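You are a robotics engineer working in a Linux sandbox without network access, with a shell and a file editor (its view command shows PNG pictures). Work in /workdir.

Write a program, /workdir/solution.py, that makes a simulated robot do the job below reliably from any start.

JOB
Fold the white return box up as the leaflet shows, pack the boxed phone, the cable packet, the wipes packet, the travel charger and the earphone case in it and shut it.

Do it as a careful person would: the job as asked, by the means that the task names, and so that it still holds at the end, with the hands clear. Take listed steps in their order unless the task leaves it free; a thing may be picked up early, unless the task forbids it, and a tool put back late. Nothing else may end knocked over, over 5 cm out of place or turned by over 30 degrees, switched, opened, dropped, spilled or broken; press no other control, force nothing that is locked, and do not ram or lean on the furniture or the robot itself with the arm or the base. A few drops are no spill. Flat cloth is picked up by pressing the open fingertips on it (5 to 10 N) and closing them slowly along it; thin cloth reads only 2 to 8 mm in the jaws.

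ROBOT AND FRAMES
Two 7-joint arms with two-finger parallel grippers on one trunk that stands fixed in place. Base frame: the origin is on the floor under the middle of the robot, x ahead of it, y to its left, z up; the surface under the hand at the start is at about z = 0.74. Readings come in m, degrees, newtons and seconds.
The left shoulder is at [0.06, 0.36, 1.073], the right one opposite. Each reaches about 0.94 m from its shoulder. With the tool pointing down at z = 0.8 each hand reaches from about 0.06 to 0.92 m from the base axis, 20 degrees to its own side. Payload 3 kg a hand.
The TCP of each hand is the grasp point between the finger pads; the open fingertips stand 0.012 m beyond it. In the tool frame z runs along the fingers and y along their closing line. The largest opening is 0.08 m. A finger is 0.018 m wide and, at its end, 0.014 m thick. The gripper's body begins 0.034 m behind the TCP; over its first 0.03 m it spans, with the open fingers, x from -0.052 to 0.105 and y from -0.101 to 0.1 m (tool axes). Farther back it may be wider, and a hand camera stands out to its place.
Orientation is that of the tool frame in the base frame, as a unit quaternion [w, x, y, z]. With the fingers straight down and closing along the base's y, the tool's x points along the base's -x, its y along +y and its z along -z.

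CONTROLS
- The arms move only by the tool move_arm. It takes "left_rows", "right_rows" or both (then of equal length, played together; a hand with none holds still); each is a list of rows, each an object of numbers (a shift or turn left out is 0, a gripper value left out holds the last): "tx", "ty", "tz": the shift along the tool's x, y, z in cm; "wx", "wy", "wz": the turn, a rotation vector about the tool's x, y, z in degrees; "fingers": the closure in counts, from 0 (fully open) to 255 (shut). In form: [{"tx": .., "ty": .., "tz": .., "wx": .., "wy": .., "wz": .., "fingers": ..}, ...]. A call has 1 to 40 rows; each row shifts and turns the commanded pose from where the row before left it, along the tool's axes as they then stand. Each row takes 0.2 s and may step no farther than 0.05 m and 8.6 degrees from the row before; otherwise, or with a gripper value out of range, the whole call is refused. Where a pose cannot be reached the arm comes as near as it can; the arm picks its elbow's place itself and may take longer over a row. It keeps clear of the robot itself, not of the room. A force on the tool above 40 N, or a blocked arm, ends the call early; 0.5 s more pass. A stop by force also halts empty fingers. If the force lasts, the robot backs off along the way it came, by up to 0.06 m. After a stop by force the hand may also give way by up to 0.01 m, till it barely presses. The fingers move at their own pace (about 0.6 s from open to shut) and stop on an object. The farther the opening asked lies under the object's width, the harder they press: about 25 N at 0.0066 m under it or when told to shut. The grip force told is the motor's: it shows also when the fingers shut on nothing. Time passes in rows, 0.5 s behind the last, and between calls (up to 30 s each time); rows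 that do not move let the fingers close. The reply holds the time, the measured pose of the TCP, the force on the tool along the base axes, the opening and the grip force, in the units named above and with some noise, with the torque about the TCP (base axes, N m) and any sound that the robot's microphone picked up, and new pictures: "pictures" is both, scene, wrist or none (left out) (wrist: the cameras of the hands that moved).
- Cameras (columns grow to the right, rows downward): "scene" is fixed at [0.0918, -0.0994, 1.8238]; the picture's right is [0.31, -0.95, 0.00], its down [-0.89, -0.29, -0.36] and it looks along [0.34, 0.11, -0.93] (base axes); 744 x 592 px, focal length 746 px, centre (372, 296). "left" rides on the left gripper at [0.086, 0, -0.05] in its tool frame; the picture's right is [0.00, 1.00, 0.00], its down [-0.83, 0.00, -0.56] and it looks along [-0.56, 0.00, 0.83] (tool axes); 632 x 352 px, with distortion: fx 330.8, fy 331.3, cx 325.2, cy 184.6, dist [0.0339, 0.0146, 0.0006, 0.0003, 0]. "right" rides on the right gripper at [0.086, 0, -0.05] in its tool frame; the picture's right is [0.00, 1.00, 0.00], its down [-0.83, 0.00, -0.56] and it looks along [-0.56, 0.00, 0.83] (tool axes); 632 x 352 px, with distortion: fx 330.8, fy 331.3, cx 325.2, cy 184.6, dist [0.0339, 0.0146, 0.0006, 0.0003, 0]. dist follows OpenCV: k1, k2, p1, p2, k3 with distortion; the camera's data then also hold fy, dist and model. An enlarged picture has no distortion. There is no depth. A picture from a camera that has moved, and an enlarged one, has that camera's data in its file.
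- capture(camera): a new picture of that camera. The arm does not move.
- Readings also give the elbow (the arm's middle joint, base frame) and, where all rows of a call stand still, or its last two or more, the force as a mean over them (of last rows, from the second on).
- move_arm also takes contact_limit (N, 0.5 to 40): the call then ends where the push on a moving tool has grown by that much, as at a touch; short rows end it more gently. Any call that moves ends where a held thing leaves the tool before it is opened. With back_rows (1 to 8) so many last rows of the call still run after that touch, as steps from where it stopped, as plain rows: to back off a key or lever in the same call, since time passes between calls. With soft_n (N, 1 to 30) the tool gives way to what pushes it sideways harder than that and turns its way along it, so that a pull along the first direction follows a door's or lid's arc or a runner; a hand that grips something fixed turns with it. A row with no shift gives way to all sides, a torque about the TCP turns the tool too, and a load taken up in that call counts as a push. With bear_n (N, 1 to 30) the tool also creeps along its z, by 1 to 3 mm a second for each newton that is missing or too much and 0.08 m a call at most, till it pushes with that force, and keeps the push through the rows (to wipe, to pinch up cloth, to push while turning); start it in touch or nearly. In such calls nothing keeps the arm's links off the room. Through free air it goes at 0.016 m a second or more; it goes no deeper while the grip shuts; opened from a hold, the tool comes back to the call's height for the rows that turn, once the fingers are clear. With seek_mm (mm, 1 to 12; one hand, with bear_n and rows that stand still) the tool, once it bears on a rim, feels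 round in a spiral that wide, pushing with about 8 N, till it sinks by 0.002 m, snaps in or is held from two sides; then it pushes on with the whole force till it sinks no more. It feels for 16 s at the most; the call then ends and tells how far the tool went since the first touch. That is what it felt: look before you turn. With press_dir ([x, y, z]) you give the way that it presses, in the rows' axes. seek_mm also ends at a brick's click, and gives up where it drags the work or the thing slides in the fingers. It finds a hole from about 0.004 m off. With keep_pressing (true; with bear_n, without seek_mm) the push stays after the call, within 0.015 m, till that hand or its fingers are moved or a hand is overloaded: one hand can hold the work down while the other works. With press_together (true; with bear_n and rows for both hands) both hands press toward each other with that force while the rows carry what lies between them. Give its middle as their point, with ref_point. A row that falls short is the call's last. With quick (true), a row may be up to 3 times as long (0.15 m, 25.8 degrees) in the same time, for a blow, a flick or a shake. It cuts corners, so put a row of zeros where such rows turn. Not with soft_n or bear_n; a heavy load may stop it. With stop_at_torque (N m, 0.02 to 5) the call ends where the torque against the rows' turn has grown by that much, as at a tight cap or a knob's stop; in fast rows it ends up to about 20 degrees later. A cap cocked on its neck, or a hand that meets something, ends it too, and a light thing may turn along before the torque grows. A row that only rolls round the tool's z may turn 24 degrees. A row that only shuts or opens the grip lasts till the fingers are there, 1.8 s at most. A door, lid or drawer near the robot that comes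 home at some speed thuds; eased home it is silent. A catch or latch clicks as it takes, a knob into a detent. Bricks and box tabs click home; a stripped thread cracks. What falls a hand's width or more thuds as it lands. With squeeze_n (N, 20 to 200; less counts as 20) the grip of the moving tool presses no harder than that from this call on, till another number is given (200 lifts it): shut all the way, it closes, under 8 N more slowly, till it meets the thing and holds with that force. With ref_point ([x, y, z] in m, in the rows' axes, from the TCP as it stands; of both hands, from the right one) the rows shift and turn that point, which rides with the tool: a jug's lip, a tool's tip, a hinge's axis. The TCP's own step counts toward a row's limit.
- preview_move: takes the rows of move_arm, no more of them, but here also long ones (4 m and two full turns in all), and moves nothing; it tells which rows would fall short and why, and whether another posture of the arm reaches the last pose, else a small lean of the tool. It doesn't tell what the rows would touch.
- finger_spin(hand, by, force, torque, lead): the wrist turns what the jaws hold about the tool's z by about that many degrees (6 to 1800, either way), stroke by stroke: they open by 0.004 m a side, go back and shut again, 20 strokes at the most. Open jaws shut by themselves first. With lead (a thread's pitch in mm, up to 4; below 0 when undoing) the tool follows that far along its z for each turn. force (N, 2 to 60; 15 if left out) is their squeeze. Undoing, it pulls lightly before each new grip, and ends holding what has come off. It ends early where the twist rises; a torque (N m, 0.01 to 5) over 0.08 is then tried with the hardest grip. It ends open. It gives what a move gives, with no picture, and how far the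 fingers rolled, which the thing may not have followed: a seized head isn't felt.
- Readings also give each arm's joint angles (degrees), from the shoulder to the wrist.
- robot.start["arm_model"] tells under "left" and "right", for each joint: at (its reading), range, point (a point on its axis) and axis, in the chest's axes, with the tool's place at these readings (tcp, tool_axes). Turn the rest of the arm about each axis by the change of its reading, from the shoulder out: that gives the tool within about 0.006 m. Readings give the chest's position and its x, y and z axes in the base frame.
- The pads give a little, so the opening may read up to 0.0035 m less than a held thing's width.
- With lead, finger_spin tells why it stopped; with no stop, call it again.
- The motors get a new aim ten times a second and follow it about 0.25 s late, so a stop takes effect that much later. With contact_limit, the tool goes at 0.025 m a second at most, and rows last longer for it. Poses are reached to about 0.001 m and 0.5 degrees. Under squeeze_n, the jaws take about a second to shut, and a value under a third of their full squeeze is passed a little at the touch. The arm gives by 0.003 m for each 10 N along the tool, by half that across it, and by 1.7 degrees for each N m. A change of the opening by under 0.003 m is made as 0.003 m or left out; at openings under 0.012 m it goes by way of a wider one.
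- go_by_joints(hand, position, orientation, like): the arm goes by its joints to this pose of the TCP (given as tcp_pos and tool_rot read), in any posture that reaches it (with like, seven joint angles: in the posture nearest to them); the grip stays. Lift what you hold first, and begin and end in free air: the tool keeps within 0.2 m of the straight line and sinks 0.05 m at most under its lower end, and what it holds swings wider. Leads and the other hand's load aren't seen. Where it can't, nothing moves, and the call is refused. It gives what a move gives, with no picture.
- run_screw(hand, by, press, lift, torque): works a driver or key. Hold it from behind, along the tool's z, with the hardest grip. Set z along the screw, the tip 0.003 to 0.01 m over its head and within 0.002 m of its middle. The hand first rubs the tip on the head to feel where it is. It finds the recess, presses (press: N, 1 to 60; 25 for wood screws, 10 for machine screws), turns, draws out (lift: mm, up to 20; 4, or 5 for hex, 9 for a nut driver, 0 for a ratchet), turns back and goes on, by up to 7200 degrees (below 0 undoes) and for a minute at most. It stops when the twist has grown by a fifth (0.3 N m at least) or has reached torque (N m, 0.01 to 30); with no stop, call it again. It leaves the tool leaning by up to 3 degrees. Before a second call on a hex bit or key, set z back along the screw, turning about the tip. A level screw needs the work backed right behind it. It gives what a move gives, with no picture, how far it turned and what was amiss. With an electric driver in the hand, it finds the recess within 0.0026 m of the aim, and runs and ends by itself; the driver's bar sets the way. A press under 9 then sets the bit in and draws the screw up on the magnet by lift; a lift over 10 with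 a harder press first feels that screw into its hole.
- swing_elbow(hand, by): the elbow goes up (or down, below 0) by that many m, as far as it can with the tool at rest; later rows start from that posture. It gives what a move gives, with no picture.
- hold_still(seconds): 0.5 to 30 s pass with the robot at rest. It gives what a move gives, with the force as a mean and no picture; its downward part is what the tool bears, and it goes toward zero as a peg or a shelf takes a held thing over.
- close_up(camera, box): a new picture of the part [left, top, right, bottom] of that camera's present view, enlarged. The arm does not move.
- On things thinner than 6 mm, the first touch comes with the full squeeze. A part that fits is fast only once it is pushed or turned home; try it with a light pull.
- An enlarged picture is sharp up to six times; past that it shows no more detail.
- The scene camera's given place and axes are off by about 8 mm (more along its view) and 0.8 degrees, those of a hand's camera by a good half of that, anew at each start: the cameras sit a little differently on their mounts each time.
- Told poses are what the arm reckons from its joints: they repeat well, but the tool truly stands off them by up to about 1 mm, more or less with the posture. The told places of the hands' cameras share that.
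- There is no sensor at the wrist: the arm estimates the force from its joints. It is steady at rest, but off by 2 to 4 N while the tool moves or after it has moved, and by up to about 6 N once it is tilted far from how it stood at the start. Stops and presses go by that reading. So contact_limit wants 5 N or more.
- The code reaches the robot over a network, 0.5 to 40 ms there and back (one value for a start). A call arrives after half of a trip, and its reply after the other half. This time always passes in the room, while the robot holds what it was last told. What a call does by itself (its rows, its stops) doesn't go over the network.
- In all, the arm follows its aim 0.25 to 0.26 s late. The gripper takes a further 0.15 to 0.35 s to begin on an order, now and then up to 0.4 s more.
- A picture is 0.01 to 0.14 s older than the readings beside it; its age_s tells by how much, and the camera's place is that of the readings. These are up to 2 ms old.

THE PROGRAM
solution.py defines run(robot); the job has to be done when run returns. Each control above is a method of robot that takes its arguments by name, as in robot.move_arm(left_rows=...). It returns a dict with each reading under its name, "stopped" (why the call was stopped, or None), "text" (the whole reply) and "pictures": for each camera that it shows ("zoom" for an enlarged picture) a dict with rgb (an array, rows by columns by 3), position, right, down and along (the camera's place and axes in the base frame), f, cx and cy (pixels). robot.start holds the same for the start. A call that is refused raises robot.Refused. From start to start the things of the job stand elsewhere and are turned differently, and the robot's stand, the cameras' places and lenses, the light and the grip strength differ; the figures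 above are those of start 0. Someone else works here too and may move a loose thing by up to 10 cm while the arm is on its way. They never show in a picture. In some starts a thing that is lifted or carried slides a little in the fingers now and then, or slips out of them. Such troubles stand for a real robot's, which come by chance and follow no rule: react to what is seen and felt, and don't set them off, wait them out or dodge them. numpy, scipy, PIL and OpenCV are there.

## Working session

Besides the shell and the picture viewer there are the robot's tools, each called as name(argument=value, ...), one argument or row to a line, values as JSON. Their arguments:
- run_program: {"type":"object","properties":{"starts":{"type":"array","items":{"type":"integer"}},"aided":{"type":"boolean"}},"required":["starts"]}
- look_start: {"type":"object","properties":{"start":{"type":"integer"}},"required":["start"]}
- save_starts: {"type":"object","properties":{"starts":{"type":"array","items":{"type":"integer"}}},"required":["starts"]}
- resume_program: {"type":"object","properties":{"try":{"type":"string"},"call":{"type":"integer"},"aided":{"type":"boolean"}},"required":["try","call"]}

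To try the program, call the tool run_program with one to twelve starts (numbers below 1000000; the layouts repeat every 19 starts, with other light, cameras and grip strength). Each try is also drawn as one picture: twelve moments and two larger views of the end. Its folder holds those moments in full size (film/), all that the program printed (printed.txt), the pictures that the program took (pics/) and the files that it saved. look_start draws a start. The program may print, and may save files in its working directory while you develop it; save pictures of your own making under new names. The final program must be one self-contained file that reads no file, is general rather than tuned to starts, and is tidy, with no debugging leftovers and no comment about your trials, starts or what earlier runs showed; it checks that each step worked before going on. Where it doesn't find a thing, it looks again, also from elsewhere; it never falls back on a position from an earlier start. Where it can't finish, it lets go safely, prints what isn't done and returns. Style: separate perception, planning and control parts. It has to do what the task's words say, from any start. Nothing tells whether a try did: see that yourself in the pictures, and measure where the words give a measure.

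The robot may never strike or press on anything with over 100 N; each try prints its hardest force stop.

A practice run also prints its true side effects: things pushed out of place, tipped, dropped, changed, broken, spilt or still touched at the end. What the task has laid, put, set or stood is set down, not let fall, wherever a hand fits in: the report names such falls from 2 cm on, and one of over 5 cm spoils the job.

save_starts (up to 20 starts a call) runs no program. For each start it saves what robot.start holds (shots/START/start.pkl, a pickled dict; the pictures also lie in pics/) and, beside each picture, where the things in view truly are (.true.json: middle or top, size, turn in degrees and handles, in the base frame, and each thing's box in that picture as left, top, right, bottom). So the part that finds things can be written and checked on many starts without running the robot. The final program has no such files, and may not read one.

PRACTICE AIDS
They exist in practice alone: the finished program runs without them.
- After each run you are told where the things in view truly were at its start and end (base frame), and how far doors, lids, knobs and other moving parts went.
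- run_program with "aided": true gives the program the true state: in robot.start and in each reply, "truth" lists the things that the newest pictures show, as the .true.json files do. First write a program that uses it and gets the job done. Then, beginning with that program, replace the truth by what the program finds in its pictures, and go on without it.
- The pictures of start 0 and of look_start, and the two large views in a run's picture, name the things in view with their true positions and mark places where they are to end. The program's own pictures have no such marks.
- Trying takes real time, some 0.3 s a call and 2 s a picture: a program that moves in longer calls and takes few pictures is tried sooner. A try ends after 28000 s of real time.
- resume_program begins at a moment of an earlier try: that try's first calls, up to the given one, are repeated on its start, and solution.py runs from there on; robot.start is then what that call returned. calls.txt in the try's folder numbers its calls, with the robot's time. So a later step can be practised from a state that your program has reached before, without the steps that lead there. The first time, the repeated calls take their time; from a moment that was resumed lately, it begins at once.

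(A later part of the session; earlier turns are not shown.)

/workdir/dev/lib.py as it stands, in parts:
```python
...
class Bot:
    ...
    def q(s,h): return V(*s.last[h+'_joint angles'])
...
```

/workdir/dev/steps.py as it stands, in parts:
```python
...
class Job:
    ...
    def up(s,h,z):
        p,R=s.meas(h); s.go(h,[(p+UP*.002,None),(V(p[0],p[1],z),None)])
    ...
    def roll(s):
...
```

```bash
mkdir -p /workdir/dev/src; cd /workdir/dev/src; cat > 0_head.py <<'E'
"""Fold the white return box as its leaflet shows, pack five things in it and shut it.

Lengths are in metres and angles in degrees. The box frame has its origin on the table under the
middle of the box's floor, x across the box, y toward the lid and z up.
"""
import itertools
from collections import namedtuple

import cv2
import numpy as np
from scipy.optimize import least_squares
from scipy.spatial.transform import Rotation

# ======================================================================================
# Geometry
# ======================================================================================

MM = 0.001
X, Y, UP = np.eye(3)
TABLE_Z = 0.74
HANDS = ('left', 'right')
SIDE = {'left': 1, 'right': -1}


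class Failed(Exception):
    """A step did not work."""


def vec(*values):
    return np.array(values, float)


def unit(v):
    return np.asarray(v, float) / np.linalg.norm(v)


def cos_sin(angle):
    return np.cos(np.radians(angle)), np.sin(np.radians(angle))


def wrap(angle, period=360):
    return (angle + period / 2) % period - period / 2


def ramp(value, low, high):
    """0 up to `low`, 1 from `high` on, and linear between."""
    return float(np.clip((value - low) / (high - low), 0, 1))


def turn(axis, angle):
    """Matrix of a turn about a unit axis."""
    x, y, z = axis
    k = np.array([[0, -z, y], [z, 0, -x], [-y, x, 0]])
    c, s = cos_sin(angle)
    return np.eye(3) + s * k + (1 - c) * k @ k


def from_rotvec(v):
    return Rotation.from_rotvec(np.radians(v)).as_matrix()


def to_rotvec(matrix):
    return np.degrees(Rotation.from_matrix(matrix).as_rotvec())


def edge_normals(polygon):
    """Outward unit normals of the edges of a convex polygon, each from a corner to the next."""
    along = np.roll(polygon, -1, 0) - polygon
    normals = np.column_stack([along[:, 1], -along[:, 0]]) / np.linalg.norm(along, axis=1)[:, None]
    return normals * np.sign(((polygon - polygon.mean(0)) * normals).sum(1))[:, None]


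def outside(points, polygon):
    """About how far points lie outside a convex polygon in the xy plane; below 0 inside."""
    normals = edge_normals(polygon[:, :2])
    return (points[..., :2] @ normals.T - (polygon[:, :2] * normals).sum(1)).max(-1)


def polygon_gap(a, b):
    """About how far two convex polygons in the xy plane lie apart; below 0 where they overlap."""
    def one_way(p, q):
        normals = edge_normals(p[:, :2])
        return ((q[:, :2] @ normals.T).min(0) - (p[:, :2] * normals).sum(1)).max()
    return max(one_way(a, b), one_way(b, a))


def rectangle(x0, x1, y0, y1):
    return np.array([[x0, y0, 0], [x1, y0, 0], [x1, y1, 0], [x0, y1, 0]], float)


class Frame(namedtuple('Frame', 'x y yaw')):
    """A place and heading on the table."""

    @property
    def origin(self):
        return vec(self.x, self.y, TABLE_Z)

    @property
    def axes(self):
        return turn(UP, self.yaw)

    def to_base(self, points):
        return np.asarray(points) @ self.axes.T + self.origin

    def from_base(self, points):
        return (np.asarray(points) - self.origin) @ self.axes

E
cat > 1_models.py <<'E'

# ======================================================================================
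# Models: the box and the things to pack
# ======================================================================================

BOARD = 3 * MM
Panel = namedtuple('Panel', 'parent hinge out outline')


def blank_panels():
    """The panels of the flat blank. Each folds up about a hinge that lies across its `out`."""
    def panel(parent, hinge, out, outline):
        return Panel(parent, vec(*hinge, 1.5) * MM, out, np.array(outline, float) * MM)

    def strip(parent, y0, y1, w0, w1):
        return panel(parent, (0, y0), Y * np.sign(y1 - y0), [(-w0, y0), (w0, y0), (w1, y1), (-w1, y1)])

    panels = {'floor': strip(None, -81.5, 81.5, 101.5, 101.5),
              'front': strip('floor', -81.5, -134.5, 103.5, 103.5),
              'top': strip('front', -134.5, -141, 103.5, 103.5),
              'inner': strip('top', -141, -193, 99.5, 96.5),
              'back': strip('floor', 81.5, 134.5, 102, 102),
              'lid': strip('back', 134.5, 288, 98, 98),
              'flap': strip('lid', 288, 333, 92.5, 80.5)}
    side = np.array([(101.5, -79), (154.5, -79), (154.5, 79), (101.5, 79)])
    ear = np.array([(105.5, 78), (153, 78), (153, 118), (143, 138), (105.5, 138)])
    wing = np.array([(97, 141), (106, 142.5), (114, 148), (122, 156), (132, 172), (142.5, 189), (142.5, 262),
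                     (97, 279)])
    for k in (1, -1):
        panels['side', k] = panel('floor', (k * 101.5, 0), k * X, side * (k, 1))
        panels['wing', k] = panel('lid', (k * 97, 0), k * X, wing * (k, 1))
        for end in (1, -1):
            panels['ear', k, end] = panel(('side', k), (0, end * 78), end * Y, ear * (k, end))
    return panels


def rim_samples(panels, spacing=5 * MM):
    """Points along the panels' cut edges and hinges: panel, place, outward way, and the hinge if on one."""
    samples = {}
    for name, panel in panels.items():
        points, normals, hinges = [], [], []
        meeting = [n for n, p in panels.items() if p.parent == name] + ([name] if panel.parent else [])
        corners = panel.outline
        for a, b, normal in zip(corners, np.roll(corners, -1, 0), edge_normals(corners)):
            count = max(1, int(np.linalg.norm(b - a) / spacing))
            on = [n for n in meeting if all(abs((vec(*c, 0) - panels[n].hinge) @ panels[n].out) < 2 * MM
                                            for c in (a, b))]
            for share in (np.arange(count) + 0.5) / count:
                point = a + (b - a) * share
                on_tab = name == 'inner' and normal[1] < -0.9 and 0.037 < abs(point[0]) < 0.077
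                points.append((*(point + normal * 3 * MM * on_tab), BOARD / 2))
                normals.append((*normal, 0))
                hinges.append(on[0] if on else None)
        samples[name] = np.array(points), np.array(normals), hinges
    return samples


PANELS = blank_panels()
RIMS = rim_samples(PANELS)


class Box(namedtuple('Box', 'frame folds')):
    """The box's place and its fold angles by panel; 'tip' is how far the tray rears up about its back hinge."""

    def fold(self, name):
        return self.folds.get(name, 0.0)

    def moved(self, frame):
        return Box(frame, self.folds)

    def folded(self, folds):
        return Box(self.frame, {**self.folds, **folds})

    def placements(self):
        """For each panel the turn and shift that take it from the flat blank to the base frame."""
        placed = {}
        for name, panel in PANELS.items():
            if panel.parent is None:
                axes, origin = self.frame.axes, self.frame.origin
                hinge, bend = PANELS['back'].hinge, turn(X, -self.fold('tip'))
            else:
                axes, origin = placed[panel.parent]
                angle = self.fold(name) + (self.fold('tip') if name == 'back' else 0)
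                hinge, bend = panel.hinge, turn(np.cross(panel.out, UP), angle)
            placed[name] = axes @ bend, origin + axes @ (hinge - bend @ hinge)
        return placed


# A thing's tint is that of its top over the table's: red over blue, green over both, and brightness, as logarithms.
Thing = namedtuple('Thing', 'size rounding tint')
THINGS = {'boxed phone': Thing(vec(132, 58, 17) * MM, 1 * MM, vec(-1.43, -0.02, 0.0)),
          'cable packet': Thing(vec(80, 34, 20) * MM, 1 * MM, vec(1.14, 0.30, 0.0)),
          'wipes packet': Thing(vec(55, 40, 18) * MM, 1 * MM, vec(-0.69, 0.57, 0.1)),
          'travel charger': Thing(vec(46, 34, 22) * MM, 3 * MM, vec(-0.49, -0.03, -0.7)),
          'earphone case': Thing(vec(54, 42, 22) * MM, 10 * MM, vec(-0.23, -0.28, 0.6))}
BOARD_TINT = vec(-0.44, -0.01, 0.7)

E
cat > 3_see.py <<'E'

# ======================================================================================
# Perception
# ======================================================================================

class View:
    """A picture with its camera, put right by what is known of how that camera sits on its mount."""

    def __init__(self, picture, camera, opening=None):
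        self.camera = camera
        self.rgb = picture['rgb'].astype(np.float32)
        self.told = np.array(picture['position']), np.column_stack([picture[k] for k in ('right', 'down', 'along')])
        self.focal = vec(picture['f'], picture.get('fy', picture['f']))
        self.centre = vec(picture['cx'], picture['cy']) - 0.5
        self.dist = np.array(picture.get('dist', np.zeros(5)), float)
        self.correct(np.zeros(6))
        self.usable = np.zeros(self.rgb.shape[:2], np.uint8)
        self.usable[2:-2, 2:-2] = 1
        if opening is not None:
            self.hide_fingers(opening)
        log = np.log(cv2.GaussianBlur(self.rgb, (0, 0), 0.7) + 4)
        red, green, blue = np.moveaxis(log, -1, 0)
        self.colour = np.dstack([red - blue, green - (red + blue) / 2, log.mean(-1)])
        self.tint = self.board = self.brown = None

    def correct(self, mount):
        """Apply a shift (m) and a turn (degrees), both in the camera's own axes."""
        position, axes = self.told
        self.position, self.axes = position + axes @ mount[:3], axes @ from_rotvec(mount[3:])

    def balance(self, table_colour):
        """Sort the pixels into board and brown (the table and the board's cut edges)."""
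        self.tint = self.colour - table_colour.astype(np.float32)
        warmth, green = self.tint[..., 0], np.abs(self.tint[..., 1])
        self.board = (np.abs(warmth - BOARD_TINT[0]) < 0.21) & (green < 0.12) & (self.tint[..., 2] > -0.45)
        self.brown = (warmth > -0.23) & (warmth < 0.55) & (green < 0.16)

    def hide_fingers(self, opening):
        for k in (1, -1):
            corners = [(x, k * (opening / 2 + y), z) for x in (-0.014, 0.016)
                       for y, z in ((-0.004, 0.016), (0.018, 0.016), (-0.004, -0.015), (0.03, -0.015))]
            in_camera = (np.array(corners) - CAMERA_ON_TOOL[0]) @ CAMERA_ON_TOOL[1]
            self.hide(self.project(in_camera @ self.told[1].T + self.told[0]))

    def hide_arm(self, starts, ends, radii):
        """Mark the pixels that an arm, given as capsules, may cover."""
        for a, b, radius in zip(starts, ends, radii + 0.012):
            for centre in np.linspace(a, b, 5):
                if (centre - self.position) @ self.axes[:, 2] > radius + 0.01:
                    ball = centre + radius * BALL
                    self.hide(self.pinhole(ball))

    def hide(self, pixels):
        cv2.fillConvexPoly(self.usable, cv2.convexHull(np.clip(pixels, -3000, 3000).astype(np.int32)), 0)

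    def pinhole(self, points):
        local = (points - self.position) @ self.axes
        return local[..., :2] / np.maximum(local[..., 2:], 0.005) * self.focal + self.centre

    def project(self, points):
        x, y = np.moveaxis(np.clip((self.pinhole(points) - self.centre) / self.focal, -3, 3), -1, 0)
        k1, k2, p1, p2, _ = self.dist
        r2 = x * x + y * y
        gain = 1 + r2 * (k1 + k2 * r2)
        return np.stack([x * gain + 2 * p1 * x * y + p2 * (r2 + 2 * x * x),
                         y * gain + 2 * p2 * x * y + p1 * (r2 + 2 * y * y)], -1) * self.focal + self.centre

    def ground(self, pixels, height=0.0):
        """Where the rays through pixels meet the plane at this height over the table."""
        flat = (np.asarray(pixels, float).reshape(-1, 1, 2) - self.centre) / self.focal
        flat = cv2.undistortPoints(flat, np.eye(3), self.dist).reshape(-1, 2)
        rays = np.column_stack([flat, np.ones(len(flat))]) @ self.axes.T
        return self.position + rays * ((TABLE_Z + height - self.position[2]) / np.minimum(rays[:, 2], -0.02))[:, None]

    def at(self, image, pixels):
        """An image's nearest values at pixels; those of its border beyond it."""
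        rows, columns = image.shape[:2]
        u, v = np.moveaxis(np.rint(pixels).astype(np.int32), -1, 0)
        return image[np.clip(v, 0, rows - 1), np.clip(u, 0, columns - 1)]

    def between(self, image, pixels):
        """An image's values at a two-dimensional array of pixels, interpolated."""
        return cv2.remap(image, pixels.astype(np.float32), None, cv2.INTER_LINEAR, borderMode=cv2.BORDER_REPLICATE)


CAMERA_ON_TOOL = vec(0.086, 0, -0.05), np.column_stack([Y, unit((-0.83, 0, -0.56)), unit((-0.56, 0, 0.83))])
BALL = np.array([unit(v) for v in itertools.product((-1, 0, 1), repeat=3) if any(v)])


def ground_grid(x0, x1, y0, y1, step):
    return np.stack(np.meshgrid(np.arange(x0, x1, step), np.arange(y0, y1, step), [TABLE_Z], indexing='ij'), -1)[:, :, 0]


def table_colour(views):
    """The table's colour as one camera sees it: the commonest warm colour ahead of the robot."""
    samples = []
    for view in views:
        pixels = view.project(ground_grid(0.4, 0.95, -0.55, 0.45, 0.006))
        samples.append(view.at(view.colour, pixels)[view.at(view.usable, pixels) > 0])
    samples = np.concatenate(samples)
    samples = samples[(samples[:, 0] > np.percentile(samples[:, 0], 88) - 0.15) & (np.abs(samples[:, 1]) < 0.15)]
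    return np.median(samples, 0)


# ---- the box: its rim is followed in the pictures, where board meets brown ----

Rim = namedtuple('Rim', 'panel flat place outward on_table')


def panel_depths(placed, origin, targets):
    """For rays from a point through targets: how far beyond its target each meets each panel (inf: not at all)."""
    rays = targets - origin
    lengths = np.linalg.norm(rays, axis=1)
    depths = np.full((len(targets), len(PANELS)), np.inf)
    for i, (name, (axes, shift)) in enumerate(placed.items()):
        start, ways = (origin - shift) @ axes, rays @ axes
        share = (BOARD / 2 - start[2]) / np.where(np.abs(ways[:, 2]) < 1e-9, 1e-9, ways[:, 2])
        hit = (outside(start + ways * share[:, None], PANELS[name].outline) < 0.3 * MM) & (share > 0)
        depths[hit, i] = ((share - 1) * lengths)[hit]
    return depths


def visible_rim(view, box, only=None):
    """The points of the box's rim at which this view should show board on one side and brown on the other."""
    placed = box.placements()
    parts = []
    for i, name in enumerate(PANELS):
        axes, shift = placed[name]
        points, normals, hinges = RIMS[name]
        sight = (view.position - shift) @ axes - points
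        sight /= np.linalg.norm(sight, axis=1)[:, None]
        flat = points + UP * np.sign(sight[:, 2:]) * BOARD / 2
        cut = np.array([h is None for h in hinges])
        bent = np.array([h is not None and abs(box.fold(h)) > 30 for h in hinges])
        keep = (np.abs(sight[:, 2]) > 0.2) & (cut | bent) & (only is None or name in only)
        shows_cut = cut & ((sight * normals).sum(1) > 0.4)
        parts.append([a[keep] for a in (np.full(len(flat), i), flat, flat @ axes.T + shift, normals @ axes.T, shows_cut)])
    panel, flat, place, outward, shows_cut = (np.concatenate(a) for a in zip(*parts))
    rows = np.arange(len(panel))
    inner, outer = (panel_depths(placed, view.position, place + outward * d) for d in (-2.5 * MM, 4 * MM))
    inner[rows, panel] = outer[rows, panel] = np.inf
    on_table = np.isinf(outer).all(1)
    keep = (inner.min(1) > 0) & (on_table | (shows_cut & (outer.min(1) > 3 * MM)))
    keep &= view.at(view.usable, view.project(place)) > 0
    return Rim(*(a[keep] for a in (panel, flat, place, outward, on_table)))


def rim_pixels(view, rim):
    """The rim's pixels and, across the rim, its outward unit normals in the picture."""
    pixels = view.project(rim.place)
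    across = view.project(rim.place + rim.outward * MM) - pixels
    axes_z = np.cross(rim.outward, view.position - rim.place)
    return pixels, across, axes_z


E
echo ok
```

```text
ok
```

```bash
cd /workdir; ls; ls dev dev/src; wc -l dev/*.py dev/src/*
```

```text
__pycache__
dev
pics
runs
shots
solution.py
start0
dev:
dry.py
ex.py
kin.py
last.sh
lib.py
mk.sh
sh.py
src
steps.py
steps_v1.py
util.py

dev/src:
0_head.py
1_models.py
3_see.py
   59 dev/dry.py
   40 dev/ex.py
   54 dev/kin.py
  178 dev/lib.py
   15 dev/sh.py
  223 dev/steps.py
  223 dev/steps_v1.py
   26 dev/util.py
  107 dev/src/0_head.py
   97 dev/src/1_models.py
  155 dev/src/3_see.py
 1177 total
```

```bash
cd /workdir; cat dev/src/0_head.py dev/src/1_models.py dev/src/3_see.py
```

```text
"""Fold the white return box as its leaflet shows, pack five things in it and shut it.

Lengths are in metres and angles in degrees. The box frame has its origin on the table under the
middle of the box's floor, x across the box, y toward the lid and z up.
"""
import itertools
from collections import namedtuple

import cv2
import numpy as np
from scipy.optimize import least_squares
from scipy.spatial.transform import Rotation

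# ======================================================================================
# Geometry
# ======================================================================================

MM = 0.001
X, Y, UP = np.eye(3)
TABLE_Z = 0.74
HANDS = ('left', 'right')
SIDE = {'left': 1, 'right': -1}


class Failed(Exception):
    """A step did not work."""


def vec(*values):
    return np.array(values, float)


def unit(v):
    return np.asarray(v, float) / np.linalg.norm(v)


def cos_sin(angle):
    return np.cos(np.radians(angle)), np.sin(np.radians(angle))


def wrap(angle, period=360):
    return (angle + period / 2) % period - period / 2


def ramp(value, low, high):
    """0 up to `low`, 1 from `high` on, and linear between."""
    return float(np.clip((value - low) / (high - low), 0, 1))


def turn(axis, angle):
    """Matrix of a turn about a unit axis."""
    x, y, z = axis
    k = np.array([[0, -z, y], [z, 0, -x], [-y, x, 0]])
    c, s = cos_sin(angle)
    return np.eye(3) + s * k + (1 - c) * k @ k


def from_rotvec(v):
    return Rotation.from_rotvec(np.radians(v)).as_matrix()


def to_rotvec(matrix):
    return np.degrees(Rotation.from_matrix(matrix).as_rotvec())


def edge_normals(polygon):
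    """Outward unit normals of the edges of a convex polygon, each from a corner to the next."""
    along = np.roll(polygon, -1, 0) - polygon
    normals = np.column_stack([along[:, 1], -along[:, 0]]) / np.linalg.norm(along, axis=1)[:, None]
    return normals * np.sign(((polygon - polygon.mean(0)) * normals).sum(1))[:, None]


def outside(points, polygon):
    """About how far points lie outside a convex polygon in the xy plane; below 0 inside."""
    normals = edge_normals(polygon[:, :2])
    return (points[..., :2] @ normals.T - (polygon[:, :2] * normals).sum(1)).max(-1)


def polygon_gap(a, b):
    """About how far two convex polygons in the xy plane lie apart; below 0 where they overlap."""
    def one_way(p, q):
        normals = edge_normals(p[:, :2])
        return ((q[:, :2] @ normals.T).min(0) - (p[:, :2] * normals).sum(1)).max()
    return max(one_way(a, b), one_way(b, a))


def rectangle(x0, x1, y0, y1):
    return np.array([[x0, y0, 0], [x1, y0, 0], [x1, y1, 0], [x0, y1, 0]], float)


class Frame(namedtuple('Frame', 'x y yaw')):
    """A place and heading on the table."""

    @property
    def origin(self):
        return vec(self.x, self.y, TABLE_Z)

    @property
    def axes(self):
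        return turn(UP, self.yaw)

    def to_base(self, points):
        return np.asarray(points) @ self.axes.T + self.origin

    def from_base(self, points):
        return (np.asarray(points) - self.origin) @ self.axes


# ======================================================================================
# Models: the box and the things to pack
# ======================================================================================

BOARD = 3 * MM
Panel = namedtuple('Panel', 'parent hinge out outline')


def blank_panels():
    """The panels of the flat blank. Each folds up about a hinge that lies across its `out`."""
    def panel(parent, hinge, out, outline):
        return Panel(parent, vec(*hinge, 1.5) * MM, out, np.array(outline, float) * MM)

    def strip(parent, y0, y1, w0, w1):
        return panel(parent, (0, y0), Y * np.sign(y1 - y0), [(-w0, y0), (w0, y0), (w1, y1), (-w1, y1)])

    panels = {'floor': strip(None, -81.5, 81.5, 101.5, 101.5),
              'front': strip('floor', -81.5, -134.5, 103.5, 103.5),
              'top': strip('front', -134.5, -141, 103.5, 103.5),
              'inner': strip('top', -141, -193, 99.5, 96.5),
              'back': strip('floor', 81.5, 134.5, 102, 102),
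              'lid': strip('back', 134.5, 288, 98, 98),
              'flap': strip('lid', 288, 333, 92.5, 80.5)}
    side = np.array([(101.5, -79), (154.5, -79), (154.5, 79), (101.5, 79)])
    ear = np.array([(105.5, 78), (153, 78), (153, 118), (143, 138), (105.5, 138)])
    wing = np.array([(97, 141), (106, 142.5), (114, 148), (122, 156), (132, 172), (142.5, 189), (142.5, 262),
                     (97, 279)])
    for k in (1, -1):
        panels['side', k] = panel('floor', (k * 101.5, 0), k * X, side * (k, 1))
        panels['wing', k] = panel('lid', (k * 97, 0), k * X, wing * (k, 1))
        for end in (1, -1):
            panels['ear', k, end] = panel(('side', k), (0, end * 78), end * Y, ear * (k, end))
    return panels


def rim_samples(panels, spacing=5 * MM):
    """Points along the panels' cut edges and hinges: panel, place, outward way, and the hinge if on one."""
    samples = {}
    for name, panel in panels.items():
        points, normals, hinges = [], [], []
        meeting = [n for n, p in panels.items() if p.parent == name] + ([name] if panel.parent else [])
        corners = panel.outline
        for a, b, normal in zip(corners, np.roll(corners, -1, 0), edge_normals(corners)):
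            count = max(1, int(np.linalg.norm(b - a) / spacing))
            on = [n for n in meeting if all(abs((vec(*c, 0) - panels[n].hinge) @ panels[n].out) < 2 * MM
                                            for c in (a, b))]
            for share in (np.arange(count) + 0.5) / count:
                point = a + (b - a) * share
                on_tab = name == 'inner' and normal[1] < -0.9 and 0.037 < abs(point[0]) < 0.077
                points.append((*(point + normal * 3 * MM * on_tab), BOARD / 2))
                normals.append((*normal, 0))
                hinges.append(on[0] if on else None)
        samples[name] = np.array(points), np.array(normals), hinges
    return samples


PANELS = blank_panels()
RIMS = rim_samples(PANELS)


class Box(namedtuple('Box', 'frame folds')):
    """The box's place and its fold angles by panel; 'tip' is how far the tray rears up about its back hinge."""

    def fold(self, name):
        return self.folds.get(name, 0.0)

    def moved(self, frame):
        return Box(frame, self.folds)

    def folded(self, folds):
        return Box(self.frame, {**self.folds, **folds})

    def placements(self):
        """For each panel the turn and shift that take it from the flat blank to the base frame."""
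        placed = {}
        for name, panel in PANELS.items():
            if panel.parent is None:
                axes, origin = self.frame.axes, self.frame.origin
                hinge, bend = PANELS['back'].hinge, turn(X, -self.fold('tip'))
            else:
                axes, origin = placed[panel.parent]
                angle = self.fold(name) + (self.fold('tip') if name == 'back' else 0)
                hinge, bend = panel.hinge, turn(np.cross(panel.out, UP), angle)
            placed[name] = axes @ bend, origin + axes @ (hinge - bend @ hinge)
        return placed


# A thing's tint is that of its top over the table's: red over blue, green over both, and brightness, as logarithms.
Thing = namedtuple('Thing', 'size rounding tint')
THINGS = {'boxed phone': Thing(vec(132, 58, 17) * MM, 1 * MM, vec(-1.43, -0.02, 0.0)),
          'cable packet': Thing(vec(80, 34, 20) * MM, 1 * MM, vec(1.14, 0.30, 0.0)),
          'wipes packet': Thing(vec(55, 40, 18) * MM, 1 * MM, vec(-0.69, 0.57, 0.1)),
          'travel charger': Thing(vec(46, 34, 22) * MM, 3 * MM, vec(-0.49, -0.03, -0.7)),
          'earphone case': Thing(vec(54, 42, 22) * MM, 10 * MM, vec(-0.23, -0.28, 0.6))}
BOARD_TINT = vec(-0.44, -0.01, 0.7)


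# ======================================================================================
# Perception
# ======================================================================================

class View:
    """A picture with its camera, put right by what is known of how that camera sits on its mount."""

    def __init__(self, picture, camera, opening=None):
        self.camera = camera
        self.rgb = picture['rgb'].astype(np.float32)
        self.told = np.array(picture['position']), np.column_stack([picture[k] for k in ('right', 'down', 'along')])
        self.focal = vec(picture['f'], picture.get('fy', picture['f']))
        self.centre = vec(picture['cx'], picture['cy']) - 0.5
        self.dist = np.array(picture.get('dist', np.zeros(5)), float)
        self.correct(np.zeros(6))
        self.usable = np.zeros(self.rgb.shape[:2], np.uint8)
        self.usable[2:-2, 2:-2] = 1
        if opening is not None:
            self.hide_fingers(opening)
        log = np.log(cv2.GaussianBlur(self.rgb, (0, 0), 0.7) + 4)
        red, green, blue = np.moveaxis(log, -1, 0)
        self.colour = np.dstack([red - blue, green - (red + blue) / 2, log.mean(-1)])
        self.tint = self.board = self.brown = None

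    def correct(self, mount):
        """Apply a shift (m) and a turn (degrees), both in the camera's own axes."""
        position, axes = self.told
        self.position, self.axes = position + axes @ mount[:3], axes @ from_rotvec(mount[3:])

    def balance(self, table_colour):
        """Sort the pixels into board and brown (the table and the board's cut edges)."""
        self.tint = self.colour - table_colour.astype(np.float32)
        warmth, green = self.tint[..., 0], np.abs(self.tint[..., 1])
        self.board = (np.abs(warmth - BOARD_TINT[0]) < 0.21) & (green < 0.12) & (self.tint[..., 2] > -0.45)
        self.brown = (warmth > -0.23) & (warmth < 0.55) & (green < 0.16)

    def hide_fingers(self, opening):
        for k in (1, -1):
            corners = [(x, k * (opening / 2 + y), z) for x in (-0.014, 0.016)
                       for y, z in ((-0.004, 0.016), (0.018, 0.016), (-0.004, -0.015), (0.03, -0.015))]
            in_camera = (np.array(corners) - CAMERA_ON_TOOL[0]) @ CAMERA_ON_TOOL[1]
            self.hide(self.project(in_camera @ self.told[1].T + self.told[0]))

    def hide_arm(self, starts, ends, radii):
        """Mark the pixels that an arm, given as capsules, may cover."""
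        for a, b, radius in zip(starts, ends, radii + 0.012):
            for centre in np.linspace(a, b, 5):
                if (centre - self.position) @ self.axes[:, 2] > radius + 0.01:
                    ball = centre + radius * BALL
                    self.hide(self.pinhole(ball))

    def hide(self, pixels):
        cv2.fillConvexPoly(self.usable, cv2.convexHull(np.clip(pixels, -3000, 3000).astype(np.int32)), 0)

    def pinhole(self, points):
        local = (points - self.position) @ self.axes
        return local[..., :2] / np.maximum(local[..., 2:], 0.005) * self.focal + self.centre

    def project(self, points):
        x, y = np.moveaxis(np.clip((self.pinhole(points) - self.centre) / self.focal, -3, 3), -1, 0)
        k1, k2, p1, p2, _ = self.dist
        r2 = x * x + y * y
        gain = 1 + r2 * (k1 + k2 * r2)
        return np.stack([x * gain + 2 * p1 * x * y + p2 * (r2 + 2 * x * x),
                         y * gain + 2 * p2 * x * y + p1 * (r2 + 2 * y * y)], -1) * self.focal + self.centre

    def ground(self, pixels, height=0.0):
        """Where the rays through pixels meet the plane at this height over the table."""
        flat = (np.asarray(pixels, float).reshape(-1, 1, 2) - self.centre) / self.focal
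        flat = cv2.undistortPoints(flat, np.eye(3), self.dist).reshape(-1, 2)
        rays = np.column_stack([flat, np.ones(len(flat))]) @ self.axes.T
        return self.position + rays * ((TABLE_Z + height - self.position[2]) / np.minimum(rays[:, 2], -0.02))[:, None]

    def at(self, image, pixels):
        """An image's nearest values at pixels; those of its border beyond it."""
        rows, columns = image.shape[:2]
        u, v = np.moveaxis(np.rint(pixels).astype(np.int32), -1, 0)
        return image[np.clip(v, 0, rows - 1), np.clip(u, 0, columns - 1)]

    def between(self, image, pixels):
        """An image's values at a two-dimensional array of pixels, interpolated."""
        return cv2.remap(image, pixels.astype(np.float32), None, cv2.INTER_LINEAR, borderMode=cv2.BORDER_REPLICATE)


CAMERA_ON_TOOL = vec(0.086, 0, -0.05), np.column_stack([Y, unit((-0.83, 0, -0.56)), unit((-0.56, 0, 0.83))])
BALL = np.array([unit(v) for v in itertools.product((-1, 0, 1), repeat=3) if any(v)])


def ground_grid(x0, x1, y0, y1, step):
    return np.stack(np.meshgrid(np.arange(x0, x1, step), np.arange(y0, y1, step), [TABLE_Z], indexing='ij'), -1)[:, :, 0]


def table_colour(views):
    """The table's colour as one camera sees it: the commonest warm colour ahead of the robot."""
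    samples = []
    for view in views:
        pixels = view.project(ground_grid(0.4, 0.95, -0.55, 0.45, 0.006))
        samples.append(view.at(view.colour, pixels)[view.at(view.usable, pixels) > 0])
    samples = np.concatenate(samples)
    samples = samples[(samples[:, 0] > np.percentile(samples[:, 0], 88) - 0.15) & (np.abs(samples[:, 1]) < 0.15)]
    return np.median(samples, 0)


# ---- the box: its rim is followed in the pictures, where board meets brown ----

Rim = namedtuple('Rim', 'panel flat place outward on_table')


def panel_depths(placed, origin, targets):
    """For rays from a point through targets: how far beyond its target each meets each panel (inf: not at all)."""
    rays = targets - origin
    lengths = np.linalg.norm(rays, axis=1)
    depths = np.full((len(targets), len(PANELS)), np.inf)
    for i, (name, (axes, shift)) in enumerate(placed.items()):
        start, ways = (origin - shift) @ axes, rays @ axes
        share = (BOARD / 2 - start[2]) / np.where(np.abs(ways[:, 2]) < 1e-9, 1e-9, ways[:, 2])
        hit = (outside(start + ways * share[:, None], PANELS[name].outline) < 0.3 * MM) & (share > 0)
        depths[hit, i] = ((share - 1) * lengths)[hit]
    return depths


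def visible_rim(view, box, only=None):
    """The points of the box's rim at which this view should show board on one side and brown on the other."""
    placed = box.placements()
    parts = []
    for i, name in enumerate(PANELS):
        axes, shift = placed[name]
        points, normals, hinges = RIMS[name]
        sight = (view.position - shift) @ axes - points
        sight /= np.linalg.norm(sight, axis=1)[:, None]
        flat = points + UP * np.sign(sight[:, 2:]) * BOARD / 2
        cut = np.array([h is None for h in hinges])
        bent = np.array([h is not None and abs(box.fold(h)) > 30 for h in hinges])
        keep = (np.abs(sight[:, 2]) > 0.2) & (cut | bent) & (only is None or name in only)
        shows_cut = cut & ((sight * normals).sum(1) > 0.4)
        parts.append([a[keep] for a in (np.full(len(flat), i), flat, flat @ axes.T + shift, normals @ axes.T, shows_cut)])
    panel, flat, place, outward, shows_cut = (np.concatenate(a) for a in zip(*parts))
    rows = np.arange(len(panel))
    inner, outer = (panel_depths(placed, view.position, place + outward * d) for d in (-2.5 * MM, 4 * MM))
    inner[rows, panel] = outer[rows, panel] = np.inf
    on_table = np.isinf(outer).all(1)
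    keep = (inner.min(1) > 0) & (on_table | (shows_cut & (outer.min(1) > 3 * MM)))
    keep &= view.at(view.usable, view.project(place)) > 0
    return Rim(*(a[keep] for a in (panel, flat, place, outward, on_table)))


def rim_pixels(view, rim):
    """The rim's pixels and, across the rim, its outward unit normals in the picture."""
    pixels = view.project(rim.place)
    across = view.project(rim.place + rim.outward * MM) - pixels
    axes_z = np.cross(rim.outward, view.position - rim.place)
    return pixels, across, axes_z
```

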